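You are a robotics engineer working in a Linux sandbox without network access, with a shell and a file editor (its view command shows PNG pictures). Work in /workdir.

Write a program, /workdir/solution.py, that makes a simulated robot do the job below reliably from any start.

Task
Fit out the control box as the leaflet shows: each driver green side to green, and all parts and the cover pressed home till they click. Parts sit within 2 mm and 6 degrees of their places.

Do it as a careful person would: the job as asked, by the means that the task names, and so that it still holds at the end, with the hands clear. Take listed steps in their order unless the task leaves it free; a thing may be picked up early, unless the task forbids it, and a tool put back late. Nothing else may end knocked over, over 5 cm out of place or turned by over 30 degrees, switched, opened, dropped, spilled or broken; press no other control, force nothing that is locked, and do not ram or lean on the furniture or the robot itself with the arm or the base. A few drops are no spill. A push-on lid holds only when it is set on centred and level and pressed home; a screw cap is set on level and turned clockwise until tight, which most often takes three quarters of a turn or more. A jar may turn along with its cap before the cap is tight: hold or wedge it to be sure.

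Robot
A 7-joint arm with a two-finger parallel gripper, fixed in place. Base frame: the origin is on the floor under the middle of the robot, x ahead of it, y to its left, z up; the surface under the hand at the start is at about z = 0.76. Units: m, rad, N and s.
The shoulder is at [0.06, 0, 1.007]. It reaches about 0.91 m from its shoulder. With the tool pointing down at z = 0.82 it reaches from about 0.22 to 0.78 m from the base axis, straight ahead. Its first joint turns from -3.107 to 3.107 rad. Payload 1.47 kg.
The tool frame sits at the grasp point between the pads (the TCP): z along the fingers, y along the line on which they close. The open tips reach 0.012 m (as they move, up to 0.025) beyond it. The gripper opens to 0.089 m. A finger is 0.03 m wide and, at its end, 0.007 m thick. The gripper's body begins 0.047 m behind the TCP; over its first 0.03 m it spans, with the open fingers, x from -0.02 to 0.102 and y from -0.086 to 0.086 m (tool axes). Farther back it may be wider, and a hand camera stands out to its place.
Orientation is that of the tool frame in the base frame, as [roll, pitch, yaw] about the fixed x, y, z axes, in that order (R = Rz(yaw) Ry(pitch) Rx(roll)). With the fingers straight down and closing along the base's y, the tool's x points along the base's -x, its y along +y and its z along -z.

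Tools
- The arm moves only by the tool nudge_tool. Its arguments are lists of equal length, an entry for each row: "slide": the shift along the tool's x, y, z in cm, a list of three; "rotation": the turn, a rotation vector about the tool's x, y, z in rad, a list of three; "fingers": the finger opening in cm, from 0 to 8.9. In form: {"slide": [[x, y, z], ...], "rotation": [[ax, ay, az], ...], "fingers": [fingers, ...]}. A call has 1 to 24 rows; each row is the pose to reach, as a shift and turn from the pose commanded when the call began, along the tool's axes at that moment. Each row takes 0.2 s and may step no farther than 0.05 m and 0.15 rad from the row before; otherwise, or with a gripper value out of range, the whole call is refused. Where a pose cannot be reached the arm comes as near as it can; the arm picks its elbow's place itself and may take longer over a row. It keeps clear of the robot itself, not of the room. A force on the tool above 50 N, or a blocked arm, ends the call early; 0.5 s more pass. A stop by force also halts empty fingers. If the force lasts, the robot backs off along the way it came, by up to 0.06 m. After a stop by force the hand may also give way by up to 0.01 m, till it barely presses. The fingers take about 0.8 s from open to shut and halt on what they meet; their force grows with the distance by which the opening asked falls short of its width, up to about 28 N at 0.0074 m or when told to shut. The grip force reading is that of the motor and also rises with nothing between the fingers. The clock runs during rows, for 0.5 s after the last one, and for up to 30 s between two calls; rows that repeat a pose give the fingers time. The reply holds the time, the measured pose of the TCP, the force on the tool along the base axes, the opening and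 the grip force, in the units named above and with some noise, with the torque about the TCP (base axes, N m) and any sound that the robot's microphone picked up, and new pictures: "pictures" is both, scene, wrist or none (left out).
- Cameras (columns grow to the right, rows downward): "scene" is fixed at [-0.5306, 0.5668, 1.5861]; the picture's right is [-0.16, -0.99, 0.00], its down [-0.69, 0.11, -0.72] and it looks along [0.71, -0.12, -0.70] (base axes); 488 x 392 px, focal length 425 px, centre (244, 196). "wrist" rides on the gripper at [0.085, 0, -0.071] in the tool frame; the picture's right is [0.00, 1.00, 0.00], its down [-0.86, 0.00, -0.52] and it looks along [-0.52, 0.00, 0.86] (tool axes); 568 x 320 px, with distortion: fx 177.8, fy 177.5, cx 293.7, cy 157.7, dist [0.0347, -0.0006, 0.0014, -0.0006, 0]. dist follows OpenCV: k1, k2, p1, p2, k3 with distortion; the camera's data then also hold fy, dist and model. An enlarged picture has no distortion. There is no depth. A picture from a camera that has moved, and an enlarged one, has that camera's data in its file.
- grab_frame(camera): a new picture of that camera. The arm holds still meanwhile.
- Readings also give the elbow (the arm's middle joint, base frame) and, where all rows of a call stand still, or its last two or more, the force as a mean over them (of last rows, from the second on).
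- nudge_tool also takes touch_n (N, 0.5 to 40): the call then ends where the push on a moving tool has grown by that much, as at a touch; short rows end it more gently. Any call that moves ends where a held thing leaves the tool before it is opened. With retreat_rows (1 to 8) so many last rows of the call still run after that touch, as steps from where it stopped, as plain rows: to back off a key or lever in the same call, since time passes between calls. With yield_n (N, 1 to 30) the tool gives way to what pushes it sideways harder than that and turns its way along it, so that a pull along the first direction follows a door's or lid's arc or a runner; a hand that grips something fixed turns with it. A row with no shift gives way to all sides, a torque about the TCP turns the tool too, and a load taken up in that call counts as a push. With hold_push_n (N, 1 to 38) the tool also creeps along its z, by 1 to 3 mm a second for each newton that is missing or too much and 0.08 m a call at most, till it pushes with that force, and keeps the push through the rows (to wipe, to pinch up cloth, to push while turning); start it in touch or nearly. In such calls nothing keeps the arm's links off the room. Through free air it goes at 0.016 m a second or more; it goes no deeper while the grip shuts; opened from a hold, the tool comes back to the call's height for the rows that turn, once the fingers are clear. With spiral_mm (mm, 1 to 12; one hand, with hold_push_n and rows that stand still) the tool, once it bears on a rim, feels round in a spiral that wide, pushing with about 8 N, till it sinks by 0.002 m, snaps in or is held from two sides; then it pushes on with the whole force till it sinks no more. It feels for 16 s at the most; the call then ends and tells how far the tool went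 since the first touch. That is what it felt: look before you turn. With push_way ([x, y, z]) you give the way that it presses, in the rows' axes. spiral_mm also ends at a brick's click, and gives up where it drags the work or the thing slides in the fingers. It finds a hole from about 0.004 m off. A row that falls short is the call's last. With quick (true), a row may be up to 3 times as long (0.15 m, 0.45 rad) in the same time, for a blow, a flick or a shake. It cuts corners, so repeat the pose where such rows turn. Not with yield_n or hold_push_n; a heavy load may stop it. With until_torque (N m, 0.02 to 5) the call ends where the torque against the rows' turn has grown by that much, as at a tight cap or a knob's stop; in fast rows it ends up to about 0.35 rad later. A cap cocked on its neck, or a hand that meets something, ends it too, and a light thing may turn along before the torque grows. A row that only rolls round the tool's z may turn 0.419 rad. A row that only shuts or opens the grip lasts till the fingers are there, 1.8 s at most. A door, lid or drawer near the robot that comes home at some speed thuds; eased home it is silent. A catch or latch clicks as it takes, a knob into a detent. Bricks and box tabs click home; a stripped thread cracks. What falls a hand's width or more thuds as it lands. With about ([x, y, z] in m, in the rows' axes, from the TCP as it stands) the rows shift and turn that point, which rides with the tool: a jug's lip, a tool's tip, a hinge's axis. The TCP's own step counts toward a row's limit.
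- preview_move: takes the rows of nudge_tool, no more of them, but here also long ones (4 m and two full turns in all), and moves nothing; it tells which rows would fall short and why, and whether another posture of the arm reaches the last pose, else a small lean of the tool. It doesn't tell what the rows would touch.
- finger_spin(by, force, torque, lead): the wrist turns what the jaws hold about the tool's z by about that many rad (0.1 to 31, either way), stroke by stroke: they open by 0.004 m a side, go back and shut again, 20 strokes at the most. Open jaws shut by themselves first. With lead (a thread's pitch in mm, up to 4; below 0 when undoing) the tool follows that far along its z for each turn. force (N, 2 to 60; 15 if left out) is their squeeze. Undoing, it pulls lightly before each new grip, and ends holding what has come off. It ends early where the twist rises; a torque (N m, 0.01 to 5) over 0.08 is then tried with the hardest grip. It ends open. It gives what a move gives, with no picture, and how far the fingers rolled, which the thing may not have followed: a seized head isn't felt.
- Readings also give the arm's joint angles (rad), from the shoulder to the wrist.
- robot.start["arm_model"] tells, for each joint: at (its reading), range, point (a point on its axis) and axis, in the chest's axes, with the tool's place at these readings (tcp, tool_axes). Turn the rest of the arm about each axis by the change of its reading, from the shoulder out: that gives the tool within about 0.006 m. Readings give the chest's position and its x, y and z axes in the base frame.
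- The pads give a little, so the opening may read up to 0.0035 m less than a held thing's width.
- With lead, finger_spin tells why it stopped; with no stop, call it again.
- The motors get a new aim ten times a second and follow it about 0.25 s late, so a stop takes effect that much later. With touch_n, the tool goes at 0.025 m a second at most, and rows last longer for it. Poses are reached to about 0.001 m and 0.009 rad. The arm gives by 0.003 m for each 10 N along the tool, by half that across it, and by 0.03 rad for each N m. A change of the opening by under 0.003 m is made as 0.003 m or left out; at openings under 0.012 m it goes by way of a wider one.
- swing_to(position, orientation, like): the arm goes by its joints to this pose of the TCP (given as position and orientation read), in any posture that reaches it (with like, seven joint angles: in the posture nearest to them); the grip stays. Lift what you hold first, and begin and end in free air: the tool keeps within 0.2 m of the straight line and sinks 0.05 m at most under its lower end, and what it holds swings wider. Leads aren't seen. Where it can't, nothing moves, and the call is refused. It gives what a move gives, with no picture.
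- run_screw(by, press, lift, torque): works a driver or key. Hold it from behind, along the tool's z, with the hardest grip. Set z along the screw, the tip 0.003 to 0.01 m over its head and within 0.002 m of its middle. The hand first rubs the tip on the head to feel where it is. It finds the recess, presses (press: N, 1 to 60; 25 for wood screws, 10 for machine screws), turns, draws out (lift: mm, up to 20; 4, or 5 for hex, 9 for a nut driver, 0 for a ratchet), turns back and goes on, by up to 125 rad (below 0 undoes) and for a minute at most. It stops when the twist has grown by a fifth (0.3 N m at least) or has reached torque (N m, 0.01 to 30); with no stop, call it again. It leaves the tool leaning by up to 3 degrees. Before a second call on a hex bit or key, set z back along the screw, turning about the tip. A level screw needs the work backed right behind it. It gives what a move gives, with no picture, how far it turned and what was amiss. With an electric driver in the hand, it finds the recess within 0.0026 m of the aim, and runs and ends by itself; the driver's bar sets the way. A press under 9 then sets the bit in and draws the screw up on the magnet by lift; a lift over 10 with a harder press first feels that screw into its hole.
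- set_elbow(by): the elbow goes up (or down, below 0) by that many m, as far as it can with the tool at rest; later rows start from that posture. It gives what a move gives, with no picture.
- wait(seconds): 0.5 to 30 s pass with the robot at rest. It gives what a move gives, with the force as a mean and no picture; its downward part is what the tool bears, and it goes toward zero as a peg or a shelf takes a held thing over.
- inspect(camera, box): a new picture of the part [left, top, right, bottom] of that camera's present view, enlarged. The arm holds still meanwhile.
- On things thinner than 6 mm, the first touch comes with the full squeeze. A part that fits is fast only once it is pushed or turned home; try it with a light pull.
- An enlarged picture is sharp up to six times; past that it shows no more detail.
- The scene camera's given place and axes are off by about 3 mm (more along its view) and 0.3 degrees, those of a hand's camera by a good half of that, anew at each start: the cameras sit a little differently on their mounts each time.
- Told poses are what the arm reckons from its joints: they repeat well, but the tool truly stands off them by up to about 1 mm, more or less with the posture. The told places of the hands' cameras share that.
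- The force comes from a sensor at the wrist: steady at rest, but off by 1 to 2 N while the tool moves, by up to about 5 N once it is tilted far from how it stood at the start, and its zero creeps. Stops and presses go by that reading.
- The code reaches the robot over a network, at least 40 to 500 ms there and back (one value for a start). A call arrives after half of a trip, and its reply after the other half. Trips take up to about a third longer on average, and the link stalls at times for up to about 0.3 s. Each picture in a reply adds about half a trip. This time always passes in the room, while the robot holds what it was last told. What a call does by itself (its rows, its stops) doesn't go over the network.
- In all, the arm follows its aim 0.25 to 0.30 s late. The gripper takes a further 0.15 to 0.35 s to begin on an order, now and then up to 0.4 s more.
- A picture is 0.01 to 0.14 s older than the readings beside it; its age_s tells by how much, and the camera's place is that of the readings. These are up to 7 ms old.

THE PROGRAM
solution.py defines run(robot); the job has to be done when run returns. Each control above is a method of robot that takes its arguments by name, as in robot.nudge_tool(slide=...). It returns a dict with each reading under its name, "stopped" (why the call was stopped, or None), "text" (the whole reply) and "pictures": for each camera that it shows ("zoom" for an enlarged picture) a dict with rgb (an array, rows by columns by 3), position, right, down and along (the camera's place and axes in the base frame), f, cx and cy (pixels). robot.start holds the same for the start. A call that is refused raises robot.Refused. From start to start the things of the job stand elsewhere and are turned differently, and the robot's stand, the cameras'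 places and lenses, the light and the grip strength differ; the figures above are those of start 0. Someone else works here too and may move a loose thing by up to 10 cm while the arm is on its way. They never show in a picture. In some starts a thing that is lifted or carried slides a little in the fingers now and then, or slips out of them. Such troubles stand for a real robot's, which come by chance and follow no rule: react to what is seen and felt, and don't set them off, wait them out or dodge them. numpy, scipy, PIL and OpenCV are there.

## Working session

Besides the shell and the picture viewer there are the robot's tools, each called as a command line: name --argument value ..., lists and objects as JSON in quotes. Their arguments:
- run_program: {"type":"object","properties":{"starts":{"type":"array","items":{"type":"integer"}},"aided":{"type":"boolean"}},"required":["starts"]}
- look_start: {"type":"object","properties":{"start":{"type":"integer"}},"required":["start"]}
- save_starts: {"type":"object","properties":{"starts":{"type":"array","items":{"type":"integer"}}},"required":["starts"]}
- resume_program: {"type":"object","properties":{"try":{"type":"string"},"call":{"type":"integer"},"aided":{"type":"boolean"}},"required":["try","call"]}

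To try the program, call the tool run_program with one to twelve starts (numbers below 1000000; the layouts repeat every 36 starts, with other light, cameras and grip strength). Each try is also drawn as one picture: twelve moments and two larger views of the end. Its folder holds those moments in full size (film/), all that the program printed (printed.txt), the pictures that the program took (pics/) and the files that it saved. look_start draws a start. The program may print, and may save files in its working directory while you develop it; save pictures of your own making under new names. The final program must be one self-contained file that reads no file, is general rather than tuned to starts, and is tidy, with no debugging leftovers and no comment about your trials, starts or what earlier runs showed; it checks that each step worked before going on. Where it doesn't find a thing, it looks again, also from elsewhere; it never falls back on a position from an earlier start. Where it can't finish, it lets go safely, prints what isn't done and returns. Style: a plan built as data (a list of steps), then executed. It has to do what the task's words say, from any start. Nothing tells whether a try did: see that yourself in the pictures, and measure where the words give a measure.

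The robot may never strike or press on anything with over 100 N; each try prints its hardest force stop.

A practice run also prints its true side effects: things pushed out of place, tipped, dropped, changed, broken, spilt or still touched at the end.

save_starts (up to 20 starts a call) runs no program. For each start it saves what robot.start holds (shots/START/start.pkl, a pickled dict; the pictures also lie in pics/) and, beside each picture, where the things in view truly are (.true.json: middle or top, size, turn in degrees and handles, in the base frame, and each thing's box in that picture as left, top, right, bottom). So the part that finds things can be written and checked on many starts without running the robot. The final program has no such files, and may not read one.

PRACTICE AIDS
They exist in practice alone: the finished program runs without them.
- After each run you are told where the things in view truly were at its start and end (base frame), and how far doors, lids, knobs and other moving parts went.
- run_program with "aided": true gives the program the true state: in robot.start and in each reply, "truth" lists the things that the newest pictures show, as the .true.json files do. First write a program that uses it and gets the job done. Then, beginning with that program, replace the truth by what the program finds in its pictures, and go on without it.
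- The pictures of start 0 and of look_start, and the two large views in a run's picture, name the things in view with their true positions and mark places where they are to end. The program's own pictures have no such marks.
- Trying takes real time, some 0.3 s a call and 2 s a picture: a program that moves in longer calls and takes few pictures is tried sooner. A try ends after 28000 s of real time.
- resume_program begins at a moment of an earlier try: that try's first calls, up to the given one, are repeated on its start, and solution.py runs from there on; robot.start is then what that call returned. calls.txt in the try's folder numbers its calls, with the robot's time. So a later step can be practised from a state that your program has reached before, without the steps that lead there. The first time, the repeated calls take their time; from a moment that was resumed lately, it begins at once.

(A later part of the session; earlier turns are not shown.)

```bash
        box = fit(BOX, self.room.poses[BOX], views, (4, 3, 2, 1.2, 0.8, 0.6), (20, 20, 1, 0.002, 0.002, 0.5))
        if support(BOX, box, views, 1) < 0.22:
            return False
        self.room.poses[BOX] = box
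        return True

    def tool_over(self, seat, offset):
        """The tool's pose that has the held thing at an offset from its seat in the box."""
        return self.room.poses[BOX] @ seat @ shift(offset) @ inverse(self.hand.held)

    def line_up(self, part):
        """Bring the held part over its socket; gives its seat, turned as suits the hand."""
        arm, room, hand = self.arm, self.room, self.hand
        seats = [part.seat @ turn(flip * Z) for flip in ((0,) if part.keyed else (0, np.pi))]
        tools = [self.tool_over(seat, 0 * Z) for seat in seats]
        seat = seats[room.best(tools, [hand.seat_cost(tool) for tool in tools])]
        middle = 0.7 * seat[:3, 3]
        for _ in range(2):
            above = self.tool_over(seat, (PIN + 36) * Z)
            back = [shift(-way * above[:3, 0]) @ above for way in (30, 15, 0)]
            room.travel(back[room.best(back, [0, 1, 2])], hand.load(part.shape))
            hand.check_hold()
            hand.see_held(part.shape)
            view = self.box_view(part.shape, middle)
            if self.see_box([view]):
                break
            room.locate(BOX)
        arm.move(self.tool_over(seat, (PIN + 30) * Z), pace=15)
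        arm.move(self.tool_over(seat, (PIN + 12) * Z), pace=10)
        if not self.see_box([view, self.box_view(part.shape, middle)]):
            raise Trouble("the box is not where it was seen")
        return seat

    def touch_off(self, part, seat):
        """Touch the socket's rim with the pins: that tells how far they are from the camera."""
        arm, hand = self.arm, self.hand
        hand.check_hold()
        hand.see_held(part.shape)
        if abs(hand.held[2, 2]) < 0.85:
            raise Trouble(f"the {part.name} has turned in the fingers")
        arm.move(self.tool_over(seat, [0, 2.7, PIN + 5]), pace=10)
        if not arm.feel(self.tool_over(seat, [0, 2.7, PIN - 4]), 2.5):
            raise Trouble("the pins missed the socket")
        eye, pose = hand.see_held(part.shape), arm.pose @ hand.held
        sight = unit(carry(pose, -PIN * Z) - eye)
        height = part.shape.lowest(inverse(self.room.poses[BOX] @ seat) @ pose) - 0.3
        hand.held = inverse(arm.pose) @ shift(-sight * height / sight[2]) @ pose
        arm.rise(3)

    def plug_in(self, part):
        """Put the held part's pins in their slots, push and let go; tells whether it clicked."""
        arm, hand = self.arm, self.hand
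        seat = self.line_up(part)
        for aside in (0, 0, 1.1, -1.1, 2.2, -2.2):
            self.touch_off(part, seat)
            arm.move(self.tool_over(seat, [aside, 0, PIN + 2]))
            arm.feel(self.tool_over(seat, [aside, 0, PIN - 4]), 4)
            clicked, sunk = arm.press(40, PIN + 2, balk=20)
            if clicked or sunk > 1.3:
                hand.let_go()
                return clicked
            arm.rise(8)
        raise Trouble("the pins won't go in")

    def press_home(self, part):
        """Press on a part that stands in its socket with the shut fingertips; tells whether it is home."""
        arm, room = self.arm, self.room
        seat = room.poses[BOX] @ part.seat
        top = carry(seat, [0, 3 * part.keyed, part.shape.hi[:, 2].max()])
        tools = [tool_at(top, tool_axes(heading(seat[:3, 0]) + flip)) for flip in (0, np.pi)]
        tool = tools[room.best(tools, [-(t[:3, 0] @ arm.pose[:3, 0]) for t in tools])]
        room.travel(shift(16 * Z) @ tool)
        arm.grip(0)
        clicked = arm.feel(shift(-2.5 * Z) @ tool) and arm.press(46, PIN)[0]
        home = clicked or abs(arm.tip[2] - top[2] + 0.6) < 1.4
        arm.rise(30)
        arm.grip(30)
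        return home

    def sits(self, part):
        """Whether a picture shows the part on its socket."""
        arm = self.arm
        seat = self.room.poses[BOX] @ part.seat
        view = arm.look(carry(seat, part.shape.middle), 55, [(fingers_shape(arm.width), arm.pose)] + self.room.parts())
        return share_of_colour(part.shape, seat, view, part.colour) > 0.5

    def fit_part(self, part):
        room, hand = self.room, self.hand
        pose = hand.find(part)
        clicked = False
        if np.linalg.norm(pose[:3, 3] - carry(room.poses[BOX], part.seat[:3, 3])) > 3 or pose[2, 2] < 0.99:
            hand.take_upright(part, pose)
            clicked = self.plug_in(part)
        hand.last_seen = carry(room.poses[BOX] @ part.seat, part.shape.middle)
        if not ((clicked or self.press_home(part)) and self.sits(part)):
            raise Trouble(f"the {part.name} is not home")
        room.fitted.append(part)
        hand.start_afresh()

    # ------------------------------------------------------------ the cover

    def fan_grasps(self, pose):
        """Ways to take the cover by its fan, with the fingertips on its top."""
        seat = self.room.poses[BOX] @ COVER_SEAT
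        for quarter, lean in product(range(4), np.arange(-4, 5) * 0.12):
            side = turn(quarter * np.pi / 2 * Z)
            grip = side @ tool_at(43.5 * Z, grip_axes(Y, lean), TIP - 15 * np.sign(lean) * X)
            cheeks = carry(pose @ side, [lattice([-12, 0, 12], [y], [47, 50, 54]) for y in (-20, 20)])
            strain = min(self.arm.strain(shift(50 * Z) @ seat @ turn(flip * Z) @ grip) for flip in (0, np.pi))
            yield Grasp(pose @ grip, 54, 40, cheeks), strain + 15 * abs(lean)

    def close_box(self):
        arm, room, hand = self.arm, self.room, self.hand
        pose = room.locate(COVER)
        hand.take_from_above(self.fan_grasps(pose), pose, 2)
        del room.poses[COVER]
        seats = [COVER_SEAT @ turn(flip * Z) for flip in (0, np.pi)]
        seat = seats[room.best([self.tool_over(s, 50 * Z) for s in seats], [0, 0])]
        room.travel(self.tool_over(seat, 55 * Z), hand.load(COVER))
        return seat

    def withdraw(self):
        self.arm.rise_to(150)
EOF
python3 - <<'EOF'
p='/workdir/src/g_job.py'; s=open(p).read()
s=s.replace("        self.hand = Hand(self.arm, self.room)\n","        self.hand = Hand(self.arm, self.room)\n        self.drawn = False\n")
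open(p,'w').write(s)
p='/workdir/src/d_arm.py'; s=open(p).read()
s=s.replace("WRIST = np.array([0.0, 0.0, -247.0])\n","WRIST = np.array([0.0, 0.0, -247.0])\nNOTHING = np.zeros((0, 3))\n")
s=s.replace("    axes = shift(-start[:3, 3]) @ start\n","").replace("turn(s * spin * Z) @ axes @ turn(s * rest)","turn(s * spin * Z) @ axes_of(start) @ turn(s * rest)")
open(p,'w').write(s)
p='/workdir/src/b_shapes.py'; s=open(p).read()
s=s.replace("2.5)\n\n\n\n# bite","2.5)\nCOVER_SEAT = shift(14 * Z)\n\n# bite")
open(p,'w').write(s)
p='/workdir/src/c_vision.py'; s=open(p).read()
s=s.replace('''    def sample(self, image, points):''','''    def outline(self, shape, pose):
        """A picture that is 1 within a thing's outline, and a little beyond."""
        hull = cv2.convexHull(np.int32(np.clip(self.project(carry(pose, shape.corners)), -9999, 9999)))
        return cv2.polylines(cv2.fillConvexPoly(np.zeros_like(self.hue), hull, 1.0), [hull], True, 1.0, 4)

    def uncovered(self, name):
        """A colour where it doesn't belong to one of the known things."""
        known = [self.outline(shape, pose) for shape, pose in self.others if name in shape.colours]
        return self.colour(name) * (1 - np.max(known + [np.zeros_like(self.hue)], 0))

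    def sample(self, image, points):''')
s=s.replace("    seen = view.sample(view.colour(colour), grid)\n","    seen = view.sample(view.uncovered(colour), grid)\n")
s=s.replace("    seen = view.sample(view.colour(colour), points).ravel()\n","    seen = view.sample(view.uncovered(colour), points).ravel()\n")
s=s.replace("def find_pose(shape, views, near, things):","def find_pose(shape, views, near, things, expected=None):")
s=s.replace('''    results = []
    for view in views:
        for pose in rough_poses(shape, view, near, 4):
            poses = [along_sight(pose, view, BENCH + rise) for rise in (0, 3, 6, 10, 15, 20, 26)]
''','''    results = [] if expected is None else [rated(expected, RESTING, 1.5)]
    lowest = surface(things, near + square(3, 12).reshape(-1, 3)).min()
    for view in views:
        for pose in rough_poses(shape, view, near, 4):
            poses = [along_sight(pose, view, lowest + rise) for rise in (0, 3, 6, 10, 15, 20, 26)]
''')
open(p,'w').write(s)
EOF
cat > src/z_main.py <<'EOF'


# ---------------------------------------------------------------- the plan

Step = namedtuple("Step", "name action arguments tries")

PLAN = [
    Step("look the bench over", Job.look_round, (), 3),
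    Step("bring the box within reach", Job.draw_box_near, (), 3),
    *[Step(f"fit the {part.name}", Job.fit_part, (part,), 14) for part in PARTS],
    Step("put on the cover", Job.close_box, (), 8),
    Step("take the hand away", Job.withdraw, (), 2),
]


def succeeds(action, robot, tries):
    """Try an action until it goes through; tells whether it did."""
    for _ in range(tries):
        try:
            action()
            return True
        except (Trouble, robot.Refused) as trouble:
            print(f"  {trouble}")
    return False


def run(robot):
    job = Job(robot)
    for index, step in enumerate(PLAN):
        print(step.name)
        for _ in range(step.tries):
            if succeeds(lambda: step.action(job, *step.arguments), robot, 1):
                break
            succeeds(job.hand.recover, robot, 4)
        else:
            succeeds(job.withdraw, robot, 2)
            print("Not done:", "; ".join(left.name for left in PLAN[index:-1]))
            return
    print("The control box is fitted out and closed.")
EOF
cat > dev/dbg.py <<'EOF'


import pickle,time,functools,os,glob as _glob
np.set_printoptions(precision=2,suppress=True,linewidth=200)
LOG=open('log.txt','w'); PICS=[]; T0=time.time(); TRUTH={}; DATA=[]; CLOCK=[0]; COUNT=[None]
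def log(*a): __builtins__['print'](*a,file=LOG) if isinstance(__builtins__,dict) else __builtins__.print(*a,file=LOG); LOG.flush()
def print(*a): log('>>',*a,'[t=%.0f call %s]'%(CLOCK[0],COUNT[0] and COUNT[0].n))
_vi=View.__init__
def _init(self,picture,*k): _vi(self,picture,*k); self.pic={k:v for k,v in picture.items()}
View.__init__=_init
def _overlay(v,things,around,size,out=200,label=''):
    im=(v.rgb[...,::-1]*255).clip(0,255).astype(np.uint8)
    c=v.project(around); h=size/2*v.focal/np.linalg.norm(around-v.eye); sc=out/2/h
    M=np.array([[sc,0,out/2-sc*c[0]],[0,sc,out/2-sc*c[1]]]); im=cv2.warpAffine(im,M,(out,out),flags=cv2.INTER_CUBIC)
    for sh,p in things:
        for q in v.project(visible_edges(v,sh,p)[0]): cv2.circle(im,tuple(int(x) for x in np.round((M@[*q,1])*4)),2,(255,255,0),-1,cv2.LINE_AA,2)
    cv2.putText(im,'%d %s'%(len(PICS),label),(3,14),0,0.45,(0,0,0),3); cv2.putText(im,'%d %s'%(len(PICS),label),(3,14),0,0.45,(255,255,255),1)
    PICS.append(im)
def _save():
    for k in range(0,len(PICS),40):
        P=PICS[k:k+40]; P=P+[np.zeros_like(P[0])]*(-len(P)%8)
        cv2.imwrite('ov%d.png'%(k//40),np.concatenate([np.concatenate(P[i:i+8],1) for i in range(0,len(P),8)]))
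    np.save('ov.npy',np.array(PICS))
    _P(open('data.pkl','wb')).dump(DATA)
def _desc(p): return '%s tilt %.0f head %.0f'%(p[:3,3].round(0),np.degrees(np.arccos(np.clip(p[2,2],-1,1))),np.degrees(heading(p[:3,0] if abs(p[2,2])>.7 else p[:3,2])))
def _wrap(cls,name,after=None):
    f=getattr(cls,name)
    @functools.wraps(f)
    def g(self,*a,**k):
        r=f(self,*a,**k)
        if after: after(self,r,*a,**k)
        else: log('  ',name)
        return r
    setattr(cls,name,g)
_read=Arm.read
def _rd(self,r):
    s=_read(self,r); tx=r.get('text',''); CLOCK[0]=r['clock']
    snd=[l for l in tx.split('\n') if 'heard' in l]
    if (s and 'as much as was asked' not in s) or (snd and 'snap' not in snd[0]): log('     STOP',s and s[:70],snd,'tip',self.tip.round(0),'F',self.force,'w',self.width)
    return s
Arm.read=_rd
NM={'purple':'motor driver','orange':'extruder driver','red':'ten-amp fuse','yellow':'twenty-amp fuse','blue':'bed relay'}
def _true(name,point):
    C=[t for t in TRUTH.get('t',[]) if t['name']==name]
    return min(C,key=lambda t:np.linalg.norm(np.array(t['centre'])*1000-point)) if C else None
_fp=find_pose
def find_pose(shape,views,near,things,expected=None):
    r=_fp(shape,views,near,things,expected); DATA.append(dict(kind='pose',shape=shape,views=views,near=near,things=things,expected=expected,truth=TRUTH.get('t',[]),result=r)); return r
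def _ex(self,r,part,near,expected):
    e=''
    if r[1] is not None:
        mid=carry(r[1],part.shape.middle); t=_true(NM[part.colour],mid)
        if t:
            d=mid-np.array(t['centre'])*1000; dt=np.degrees(np.arccos(np.clip(r[1][2,2],-1,1)))-t['tilt']
            e='err %.1f,%.0f'%(np.linalg.norm(d),dt)+(' WRONG' if (np.linalg.norm(d)>4 or abs(dt)>7) and r[0]>.28 else '')
        _overlay(self.fresh[1],[(part.shape,r[1])],mid,56,label='%.2f'%r[0])
    log('  examine',near.round(0),'%.2f'%r[0],_desc(r[1]) if r[1] is not None else '',e,'pic',len(PICS)-1)
_wrap(Hand,'examine',_ex)
_wrap(Hand,'choose',lambda s,g,o:log('   grasp tip',carry(g.tool,TIP).round(0),'z',g.tool[:3,2].round(2),'open %.0f/%.0f cov %.2f strain %.1f'%(g.opening,g.width,coverage(g.tool,g.cheeks),s.arm.strain(g.tool)),'risk %.1f %.1f'%(s.room.risk(carry(g.tool,finger_points(g.opening))[None],s.fresh or s.room.views,1.5)[0],s.room.body_risk([g.tool])[0])))
_wrap(Hand,'close_on',lambda s,r,*a,**k:log('   gripped w %.1f held'%s.arm.width,s.held[:3,3].round(1)))
_wrap(Hand,'choose_stage',lambda s,r:log('stage',s.stage[:3,3].round(0),'head %.2f'%heading(s.stage[:3,0]),'edge',s.room.edge[:3,3].round(0),'cover',s.room.poses[COVER][:3,3].round(0),'box',s.room.poses[BOX][:3,3].round(0),'mount',s.arm.mount[:3,3].round(1)))
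_wrap(Room,'survey'); _wrap(Hand,'put_aside')
def _loc(s,r,shape):
    t=_true('control box' if shape is BOX else 'fan cover',r[:3,3]); v=LAST[-1]
    log('  located',_desc(r),t and (t['centre'],t['yaw']),'sup %.2f'%support(shape,r,LAST[-2:],1.5),'pic',len(PICS)); _overlay(v,[(shape,r)],carry(r,shape.middle),200)
    DATA.append(dict(kind='locate',shape=shape,views=LAST[-3:],result=r,truth=t))
_wrap(Room,'locate',_loc)
_look=Arm.look; LAST=[]
def _lk(self,*a,**k):
    v=_look(self,*a,**k); LAST.append(v); del LAST[:-4]; return v
Arm.look=_lk
_sh=Hand.see_held
def _see(self,shape,*a,**k):
    h0=self.held.copy(); r=_sh(self,shape,*a,**k)
    pose=self.arm.pose@self.held; d=inverse(h0)@self.held
    log('   held %.2f d'%support(shape,pose,LAST[-1:]),d[:3,3].round(1),np.degrees(turn_vector(d)).round(1),'pic',len(PICS))
    _overlay(LAST[-1],[(shape,pose)],carry(pose,shape.middle),48 if shape is not COVER else 200)
    return r
Hand.see_held=_see
_sb=Job.see_box
def _seeb(self,views,*a,**k):
    b0=self.room.poses[BOX].copy(); r=_sb(self,views,*a,**k)
    d=inverse(b0)@self.room.poses[BOX]; log('   box',r,'%.2f'%support(BOX,self.room.poses[BOX],views,1),'d',d[:3,3].round(1),np.degrees(turn_vector(d)).round(1))
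    if not r: v=views[-1]; _overlay(v,[(BOX,self.room.poses[BOX])],v.on_plane(np.array([284,160.]),785),125)
    return r
Job.see_box=_seeb
_bd=Arm.bear_down; TR=[]
def _b(self,*a): _bd(self,*a); TR.append((self.tip[2],self.force[2],np.hypot(*self.force[:2])))
Arm.bear_down=_b
_pr=Arm.press
def _p(self,*a,**k):
    TR.clear(); z=self.tip[2]; r=None
    try: r=_pr(self,*a,**k); return r
    finally: log('   press',r and (r[0],round(r[1],1)),'z0 %.1f'%z,' '.join('%.1f@%.0f'%(z-t[0],t[1]) for t in TR),'side %.0f'%max([t[2] for t in TR]+[0]))
Arm.press=_p
_to=Job.touch_off
def _t(self,part,seat):
    h=self.hand.held.copy(); _to(self,part,seat); log('   rim d',(inverse(h)@self.hand.held)[:3,3].round(1))
Job.touch_off=_t
def _si(s,r,part):
    seat=s.room.poses[BOX]@part.seat; t=_true(NM[part.colour],seat[:3,3])
    log('   sits',r,'share %.2f sup %.2f'%(share_of_colour(part.shape,seat,LAST[-1],part.colour),support(part.shape,seat,LAST[-1:],1)),t and (np.array(t['centre'])*1000-carry(seat,part.shape.middle)).round(0),'pic',len(PICS)); _overlay(LAST[-1],[(part.shape,seat)],carry(seat,part.shape.middle),50)
_wrap(Job,'sits',_si)
# ---- checkpoints
_SH={'BOX':BOX,'TRAY':TRAY,'COVER':COVER,**{'P%d'%k:p.shape for k,p in enumerate(PARTS)}}
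class Counter:
    def __init__(s,robot,n=0): s._r=robot; s.n=n; s.start=robot.start; s.Refused=robot.Refused; COUNT[0]=s
    def __getattr__(s,name):
        f=getattr(s._r,name)
        def g(**k):
            s.n+=1; r=f(**k)
            if name=='inspect': TRUTH['t']=r.get('truth',[])
            return r
        return g
class _P(pickle.Pickler):
    def persistent_id(s,o):
        if isinstance(o,Counter): return 'robot'
        if isinstance(o,Shape): return next((k for k,v in _SH.items() if v is o),None) or ('shape',o.blocks)
        if isinstance(o,Part): return ('part',[p.name for p in PARTS].index(o.name))
        if isinstance(o,Grasp): return ('grasp',tuple(o))
        if isinstance(o,View): return ('view',o.pic,(o.told,o.pose,o.others),getattr(o,'clear',np.zeros(0)).astype(np.float16))
class _U(pickle.Unpickler):
    def persistent_load(s,i):
        if i=='robot': return COUNT[0]
        if isinstance(i,str): return _SH[i]
        if i[0]=='shape': return Shape(i[1],50)
        if i[0]=='part': return PARTS[i[1]]
        if i[0]=='grasp': return Grasp(*i[1])
        v=View(i[1],i[2][0],np.eye(4),i[2][2]); v.pose=i[2][1]; v.clear=i[3].astype(np.float32); return v
CKID='%05d'%(hash((time.time(),os.getpid()))%100000)
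def checkpoint(job,tag):
    d={n:{k:v for k,v in vars(o).items() if k not in('arm','room','hand')} for n,o in dict(job=job,arm=job.arm,room=job.room,hand=job.hand).items()}
    os.makedirs('/workdir/ck',exist_ok=True)
    _P(open('/workdir/ck/%s_%d_%s.pkl'%(CKID,job.arm.robot.n,tag),'wb')).dump(d); log('== ck %s_%d'%(CKID,job.arm.robot.n))
def restore(robot,key):
    Counter(robot,int(key.split('_')[1])); d=_U(open(_glob.glob('/workdir/ck/%s_*'%key)[0],'rb')).load()
    job=Job.__new__(Job); job.arm=Arm.__new__(Arm); job.room=Room.__new__(Room); job.hand=Hand.__new__(Hand)
    for n,o in dict(job=job,arm=job.arm,room=job.room,hand=job.hand).items(): vars(o).update(d[n])
    job.room.arm=job.hand.arm=job.arm; job.hand.room=job.room
    return job
def run_steps(robot,steps,job=None):
    job=job or Job(Counter(robot))
    try:
        for k in steps:
            step=PLAN[k]; print(step.name)
            for _ in range(step.tries):
                if k>1: checkpoint(job,str(k))
                if succeeds(lambda: step.action(job,*step.arguments),robot,1): break
                succeeds(job.hand.recover,robot,4)
            else: print('GAVE UP'); break
        print('END cpu %.0f'%time.process_time())
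    finally: _save()
    return job
EOF
cat > dev/e9.py <<'EOF'
def run(robot):
    job=run_steps(robot,[0,1]); arm,room,hand=job.arm,job.room,job.hand
    try:
        checkpoint(job,'cover'); seat=job.close_box(); checkpoint(job,'coverheld'); V=[]
        for h in (55,25,9):
            arm.move(job.tool_over(seat,h*Z)); V+= [arm.look(),arm.look(carry(arm.pose,[35,0,60]),130)]
        DATA.append(dict(kind='cover',views=V,held=hand.held,camera=arm.camera,box=room.poses[BOX],seat=seat))
        log('touch',arm.feel(job.tool_over(seat,-3*Z),3),(inverse(room.poses[BOX]@seat)@arm.pose@hand.held)[:3,3])
        arm.press(46,8); log((inverse(room.poses[BOX]@seat)@arm.pose@hand.held)[:3,3]); arm.look(); hand.let_go(); arm.rise(50); arm.look()
    finally: _save()
EOF
cat > dev/mk.sh <<'EOF'
#!/bin/bash
# mk.sh [extra files]: concatenates src/*.py and extras -> solution.py
cd /workdir; cat src/*.py "$@" > solution.py; python3 -m py_compile solution.py
EOF
rm -rf ck; bash dev/mk.sh dev/dbg.py dev/e9.py; python3 -m pyflakes solution.py 2>&1 | head; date
```

```text
python3.13: No module named pyflakes
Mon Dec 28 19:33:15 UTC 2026
```

run_program --starts '[10,1]' --aided true

```text
start 10: the program ran to its end; ended at 117 s after 82 calls; force stops 0; side effects: none; picture: runs/020_start10/film.png
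truly, at the start (base frame, m): control box middle [0.75, -0.023, 0.774], turned -101.0 degrees; motor driver middle [0.629, 0.015, 0.767], turned -77.0 degrees; motor driver middle [0.65, 0.242, 0.767], turned -141.0 degrees; motor driver middle [0.654, 0.104, 0.767], turned -26.0 degrees; extruder driver middle [0.735, 0.087, 0.772], turned 29.0 degrees; twenty-amp fuse middle [0.643, -0.098, 0.762], turned 135.0 degrees; bed relay middle [0.843, 0.103, 0.768], turned -149.0 degrees; fan cover middle [0.716, -0.225, 0.789], turned -107.0 degrees
truly, at the end (base frame, m): control box middle [0.719, -0.022, 0.774], turned -101.0 degrees; motor driver middle [0.629, 0.015, 0.767], turned -77.0 degrees; motor driver middle [0.65, 0.242, 0.767], turned -141.0 degrees; motor driver middle [0.654, 0.104, 0.767], turned -26.0 degrees; extruder driver middle [0.735, 0.087, 0.772], turned 29.0 degrees; twenty-amp fuse middle [0.643, -0.098, 0.762], turned 135.0 degrees; bed relay middle [0.843, 0.103, 0.768], turned -149.0 degrees; fan cover middle [0.719, -0.022, 0.806], turned -101.0 degrees; flux brush middle [0.865, -0.01, 0.769], turned -90.0 degrees; test cradle clamp middle [0.95, -0.043, 0.847], turned to 105.0 degrees (shut 0.0, open 105.0); antistatic holder middle [0.755, 0.17, 0.766], turned -91.0 degrees; lithium cell middle [0.898, 0.069, 0.769], turned -85.0 degrees; test cradle middle [0.955, -0.11, 0.776], turned -90.0 degrees; lithium cell middle [0.961, 0.059, 0.769], turned -85.0 degrees; driver board middle [0.905, 0.19, 0.764], turned -82.0 degrees; black test lead middle [1.012, -0.049, 0.775]
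truly, parts that move: test cradle clamp turns from 0 (shut) to 105 (open) degrees: 105 at the start, 105 to 105 on the way, 105 at the end

start 1: the program ran to its end; ended at 90 s after 55 calls; force stops 0; side effects: none; picture: runs/020_start1/film.png
truly, at the start (base frame, m): control box middle [0.605, 0.101, 0.774], turned -93.0 degrees; motor driver middle [0.691, 0.312, 0.767], turned -78.0 degrees; motor driver middle [0.495, 0.101, 0.767], turned 134.0 degrees; motor driver middle [0.505, 0.243, 0.767], turned 16.0 degrees; extruder driver middle [0.719, 0.209, 0.767], turned -1.0 degrees; ten-amp fuse middle [0.474, 0.002, 0.762], turned 174.0 degrees; twenty-amp fuse middle [0.496, 0.046, 0.762], turned 161.0 degrees; bed relay middle [0.716, 0.266, 0.768], turned 14.0 degrees; fan cover middle [0.577, -0.121, 0.789], turned 59.0 degrees
truly, at the end (base frame, m): control box middle [0.605, 0.101, 0.774], turned -93.0 degrees; motor driver middle [0.691, 0.312, 0.767], turned -78.0 degrees; motor driver middle [0.495, 0.101, 0.767], turned 134.0 degrees; motor driver middle [0.505, 0.243, 0.767], turned 16.0 degrees; extruder driver middle [0.719, 0.209, 0.767], turned -1.0 degrees; ten-amp fuse middle [0.474, 0.002, 0.762], turned 174.0 degrees; twenty-amp fuse middle [0.496, 0.046, 0.762], turned 161.0 degrees; bed relay middle [0.716, 0.266, 0.768], turned 14.0 degrees; fan cover middle [0.605, 0.101, 0.806], turned 87.0 degrees; flux brush middle [0.715, 0.09, 0.769], turned -90.0 degrees; test cradle clamp middle [0.8, 0.057, 0.847], turned to 105.0 degrees (shut 0.0, open 105.0); lithium cell middle [0.748, 0.169, 0.769], turned -85.0 degrees; antistatic holder middle [0.592, 0.29, 0.766], turned -90.0 degrees; lithium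 cell middle [0.811, 0.159, 0.769], turned -85.0 degrees; test cradle middle [0.805, -0.01, 0.776], turned -90.0 degrees; driver board middle [0.755, 0.29, 0.764], turned -82.0 degrees
truly, parts that move: test cradle clamp turns from 0 (shut) to 105 (open) degrees: 105 at the start, 105 to 105 on the way, 105 at the end; soldering station power switch turns from -12 (shut) to 12 (open) degrees: -12 at the start, -12 to -12 on the way, -12 at the end; soldering station heat dial turns from 0 (shut) to 180 (open) degrees: 0 at the start, 0 to 0 on the way, 0 at the end
```

```bash
cd /workdir; for d in runs/020_*; do echo $d; cut -c1-230 $d/log.txt; done
```

```text
runs/020_start1
>> look the bench over [t=0 call 0]
   survey
stage [ 502. -400.  760.] head 0.30 edge [440.   0. 760.] cover [ 578. -122.  760.] box [606. 101. 760.] mount [-1.1  1.2 -2.5]
>> bring the box within reach [t=38 call 23]
>> END cpu 2 [t=38 call 23]
== ck 30934_23
  located [ 577. -121.  760.] tilt 0 head -121 ([0.577, -0.121, 0.789], 59.0) sup 0.44 pic 0
   grasp tip [ 577. -121.  803.] z [ 0. -0. -1.] open 54/40 cov 1.00 strain 0.0 risk 108.0 0.0
   gripped w 40.0 held [-0.8 -0.  68.3]
== ck 30934_34
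touch True [-0.34  0.48  3.2 ]
   press (True, np.float64(1.2)) z0 820.8 0.1@4 0.2@6 0.2@10 0.5@12 1.3@14 side 2
[-0.29  0.73  1.9 ]
runs/020_start10
>> look the bench over [t=0 call 0]
   survey
stage [642. 180. 760.] head -0.90 edge [592.   0. 760.] cover [ 718. -225.  760.] box [749. -22. 760.] mount [-0.5  2.  -1.1]
>> bring the box within reach [t=31 call 23]
   grasp tip [770. -42. 781.] z [-0.  0. -1.] open 32/25 cov 1.00 strain 2.1 risk 0.0 0.0
   gripped w 24.9 held [ 15.4 -25.   46.2]
  located [718. -22. 760.] tilt 0 head -102 ([0.719, -0.022, 0.774], -101.0) sup 0.56 pic 0
   survey
>> END cpu 2 [t=68 call 45]
== ck 82098_45
  located [ 716. -225.  760.] tilt 0 head 73 ([0.716, -0.225, 0.789], -107.0) sup 0.60 pic 1
   grasp tip [ 716. -225.  803.] z [ 0. -0. -1.] open 54/40 cov 1.00 strain 0.5 risk 108.0 0.0
   gripped w 40.0 held [-1.  -0.  67.9]
== ck 82098_56
touch True [-0.29  0.02  3.4 ]
   press (True, np.float64(1.4)) z0 820.6 0.1@3 0.1@6 0.1@9 0.1@11 0.2@15 0.2@17 0.4@20 0.5@22 0.7@25 1.5@26 side 1
[ 0.04 -0.28  1.9 ]
```

```bash
cd /workdir; ls; wc -l src/*.py dev/*.py
```

```text
__pycache__
ck
dev
old
pics
runs
shots
solution.py
src
start0
   171 src/a_geom.py
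    67 src/b_shapes.py
   382 src/c_vision.py
   183 src/d_arm.py
   218 src/e_room.py
   311 src/f_hand.py
   174 src/g_job.py
    39 src/z_main.py
   163 dev/d_arm_old.py
   153 dev/dbg.py
    21 dev/e1.py
    22 dev/e2.py
    35 dev/e3.py
    39 dev/e4.py
    33 dev/e5.py
    14 dev/e6.py
    34 dev/e7.py
     9 dev/e8.py
    10 dev/e9.py
    33 dev/f1.py
   119 dev/fit0.py
    25 dev/k1.py
    29 dev/kin.py
    17 dev/lib.py
    41 dev/lib0.py
    12 dev/mont.py
    22 dev/t1.py
    22 dev/t2.py
    21 dev/t3.py
    25 dev/t4.py
     9 dev/t5.py
     3 dev/t6.py
    14 dev/truth.py
  2470 total
```

```bash
cd /workdir; cat src/a_geom.py src/b_shapes.py
```

```text
"""Fit out the control box: four drivers, two fuses, the relay and the cover.

The parts lie on their sides. Each one is carried to a clear spot at the bench's
front edge, gripped there from the side, turned upright, lined up over its socket
with the wrist camera and pressed home. Lengths are in mm, angles in rad, and a
pose is a 4 x 4 matrix in the base frame.
"""
import re
from collections import namedtuple
from functools import lru_cache
from itertools import product

import cv2
import numpy as np
from numpy.lib.stride_tricks import sliding_window_view
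from scipy.spatial import ConvexHull
from scipy.spatial.transform import Rotation

BENCH = 760.0
X, Y, Z = np.eye(3)


class Trouble(Exception):
    """A step did not go as planned and may be tried again."""


# ---------------------------------------------------------------- geometry

def unit(v):
    return v / np.maximum(np.linalg.norm(v, axis=-1, keepdims=True), 1e-12)


def shift(v):
    pose = np.eye(4)
    pose[:3, 3] = v
    return pose


def turn(v):
    pose = np.eye(4)
    pose[:3, :3] = cv2.Rodrigues(np.asarray(v, float))[0]
    return pose


def turn_about(point, v):
    return shift(point) @ turn(v) @ shift(-point)


def turn_onto(a, b):
    """The shortest turn that takes one direction onto another, as a vector."""
    return unit(np.cross(a, b)) * np.arccos(np.clip(a @ b, -1, 1))


def inverse(pose):
    return np.linalg.inv(pose)


def carry(pose, points):
    return np.asarray(points) @ pose[:3, :3].T + pose[:3, 3]


def turn_vector(pose):
    return Rotation.from_matrix(pose[:3, :3]).as_rotvec()


def heading(v):
    return np.arctan2(v[1], v[0])


def level(angle):
    return np.array([np.cos(angle), np.sin(angle), 0.0])


def wrap(angle, period=2 * np.pi):
    return (angle + period / 2) % period - period / 2


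def axes_of(pose):
    return shift(-pose[:3, 3]) @ pose


def lattice(*axes):
    return np.stack(np.meshgrid(*axes, indexing="ij"), -1).reshape(-1, len(axes))


def sheet(xs, ys, z):
    return lattice(xs, ys, [z]).reshape(len(xs), len(ys), 3)


def gap(a, b):
    """The level distance between two points."""
    return np.linalg.norm((a - b)[:2])


class Shape:
    """A rigid thing made of blocks (x0, x1, y0, y1, z0, z1, colour)."""

    def __init__(self, blocks, step=1.2):
        self.blocks = blocks
        bounds = np.array([b[:6] for b in blocks], float).reshape(-1, 3, 2)
        self.lo, self.hi = bounds.min(2), bounds.max(2)
        self.colours = sorted({b[6] for b in blocks})
        self.colour = np.array([self.colours.index(b[6]) for b in blocks])
        self.middle = (self.lo.min(0) + self.hi.max(0)) / 2
        self.radius = np.linalg.norm(self.hi.max(0) - self.middle)
        self.corners = np.concatenate([lattice(*b) for b in bounds])
        sides = ConvexHull(self.corners).equations
        weight = np.average((self.lo + self.hi) / 2, 0, (self.hi - self.lo).prod(1))
        feet = weight - (sides @ [*weight, 1])[:, None] * sides[:, :3]
        self.rests = -sides[(feet @ sides[:, :3].T + sides[:, 3]).max(1) < 1e-6, :3]
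        points, axes = [], []
        for lo, hi in zip(self.lo, self.hi):
            for axis in range(3):
                count = min(int((hi - lo)[axis] / step), 24)
                spans = [(lo[k], hi[k]) for k in range(3)]
                spans[axis] = np.linspace(lo[axis], hi[axis], count + 2)[1:-1]
                points.append(lattice(*spans))
                axes += [axis] * (4 * count)
        self.edge_points, self.edge_ways = np.concatenate(points), np.eye(3)[axes]

    def cast(self, origin, rays):
        """Each ray's first hit: distance in ray lengths, block (-1: none) and face axis."""
        slope = (1 / np.where(np.abs(rays) < 1e-9, 1e-9, rays)).astype(np.float32)
        enter, leave = [], np.inf
        for k in range(3):
            a = slope[:, k, None] * (self.lo[:, k] - origin[k]).astype(np.float32)
            b = slope[:, k, None] * (self.hi[:, k] - origin[k]).astype(np.float32)
            enter.append(np.minimum(a, b))
            leave = np.minimum(leave, np.maximum(a, b))
        hit = np.maximum(np.maximum(enter[0], enter[1]), enter[2])
        hit[(hit > leave) | (hit < 0)] = np.inf
        rows, block = np.arange(len(rays)), hit.argmin(1)
        face = np.argmax([e[rows, block] for e in enter], 0)
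        hit = hit[rows, block]
        return hit, np.where(np.isfinite(hit), block, -1), face

    def lowest(self, pose):
        return carry(pose, self.corners)[:, 2].min()

    def settled(self, pose, floor=BENCH):
        """The nearest pose in which the shape rests on a level floor."""
        ups = self.rests @ pose[:3, :3].T
        pose = turn_about(carry(pose, self.middle), turn_onto(ups[ups[:, 2].argmax()], Z)) @ pose
        return shift(Z * (floor - self.lowest(pose))) @ pose

    def height(self, points):
        """The height of the shape's top at the points (in the shape's frame); 0 beside it."""
        over = ((points[:, None, :2] > self.lo[:, :2]) & (points[:, None, :2] < self.hi[:, :2])).all(2)
        return (over * self.hi[:, 2]).max(1)

    def cheeks(self, axis):
        """Points on the two outermost faces across an axis, which a grip along it bears on."""
        sides = []
        for bounds, end in ((self.lo, self.lo[:, axis].min()), (self.hi, self.hi[:, axis].max())):
            outer = np.abs(bounds[:, axis] - end) < 0.5
            lo, hi = self.lo[outer].min(0), self.hi[outer].max(0)
            lo[axis] = hi[axis] = end
            sides.append(np.unique(lattice(*np.linspace(lo, hi, 13)[1::2].T), axis=0))
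        return np.array(sides)

    def distance(self, points):
        """How far the points (in the shape's frame) are from the shape."""
        gaps = np.maximum(np.maximum(self.lo - points[:, None], points[:, None] - self.hi), 0)
        return np.sqrt((gaps ** 2).sum(2).min(1))


def surface(things, points):
    """The height of the bench, or of whichever of the (shape, pose) pairs stands there."""
    tops = [pose[2, 3] + shape.height(carry(inverse(pose), points)) for shape, pose in things]
    return np.max([np.where(top > pose[2, 3], top, 0) for top, (_, pose) in zip(tops, things)]
                  + [np.full(len(points), BENCH)], 0)
# ---------------------------------------------------------------- the things
# A part's origin is the middle of the face that sits on its socket; its pins point along -z.

PIN = 5.5


def driver_shape(colour):
    blocks = [(-7.6, 7.6, -10.15, 10.15, 2.5, 4.1, colour), (-5, 5, -3, 9, 4.1, 7.1, colour)]
    blocks += [(-5, 5, y, y + 1, 7.1, 17.1, colour) for y in np.linspace(-3, 8, 5)]
    for side, strip in ((-1, "green"), (1, "black")):
        blocks += [(side * 5.1, side * 7.6, -10.15, 10.15, *z, strip) for z in ((0, 2.5), (4.1, 4.9))]
        blocks += [(side * 6.03, side * 6.67, y - 0.32, y + 0.32, -PIN, 0, "brass")
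                   for y in 2.54 * (np.arange(8) - 3.5)]
    return Shape(blocks, 1.4)


def fuse_shape(colour):
    return Shape([(-1.8, 1.8, -9.25, 9.25, 0, 10.5, colour), (-2.5, 2.5, -9.55, 9.55, 10.5, 12.3, colour)]
                 + [(-0.32, 0.32, side * 2.1, side * 7.25, -PIN, 0, "brass") for side in (-1, 1)], 0.8)


def relay_shape():
    return Shape([(-7.6, 7.6, -11.2, 11.2, 0, 24.9, "blue")]
                 + [(x * 4.1, x * 4.9, y * 3.2, y * 8.1, -PIN, 0, "brass") for x in (-1, 1) for y in (-1, 1)], 0.9)


def box_shape():
    blocks = [(-70, 70, -52.5, 52.5, 0, 14, "black"), (-64.8, 64.8, -47.3, 47.3, 14, 18.3, "board")]
    for side in (-1, 1):
        blocks += [(side * 64.8, side * 66.9, -49.4, 49.4, 14, 19, "black"),
                   (-64.8, 64.8, side * 47.3, side * 49.4, 14, 19, "black")]
    for x in (-45, -15, 15, 45):
        blocks += [(x - 10.05, x, 12.45, 37.55, 18.3, 27, "green"), (x, x + 10.05, 12.45, 37.55, 18.3, 27, "black")]
    for x, half_x, half_y in ((-45, 3.8, 10.65), (-17, 3.8, 10.65), (16, 8.3, 11.4)):
        blocks.append((x - half_x, x + half_x, -21 - half_y, -21 + half_y, 18.3, 27, "white"))
    return Shape(blocks, 2.5)


def tray_shape():
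    nests = [(x, 27.5, 10, 12.6) for x in (-68, -22.7, 22.7, 68)]
    nests += [(-54, -27.5, 8.3, 11.4), (0, -27.5, 3.8, 10.7), (54, -27.5, 3.8, 10.7)]
    return Shape([(-87.5, 87.5, -49.5, 49.5, 0, 5, "pink")]
                 + [(x - a, x + a, y - b, y + b, 5, 12, "pink") for x, y, a, b in nests], 3)


BOX, TRAY = box_shape(), tray_shape()
COVER = Shape([(-70, 70, -52.5, 52.5, 0, 43, "smoke"), (-19.8, 19.8, -19.8, 19.8, 43, 57, "black")], 2.5)
COVER_SEAT = shift(14 * Z)

# bite: how far above the seat the fingers' corner goes in a grip from the side.
Part = namedtuple("Part", "name shape colour seat keyed bite")


def driver(name, shape, colour, x):
    return Part(name, shape, colour, shift([x, 25, 27]), True, 5.0)


MOTOR_DRIVER = driver_shape("purple")
PARTS = [
    driver("X driver", MOTOR_DRIVER, "purple", -45),
    driver("Y driver", MOTOR_DRIVER, "purple", -15),
    driver("Z driver", MOTOR_DRIVER, "purple", 15),
    driver("extruder driver", driver_shape("orange"), "orange", 45),
    Part("10 A fuse", fuse_shape("red"), "red", shift([-45, -21, 27]), False, 6.0),
    Part("20 A fuse", fuse_shape("yellow"), "yellow", shift([-17, -21, 27]), False, 6.0),
    Part("bed relay", relay_shape(), "blue", shift([16, -21, 27]), False, 10.0),
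]
```

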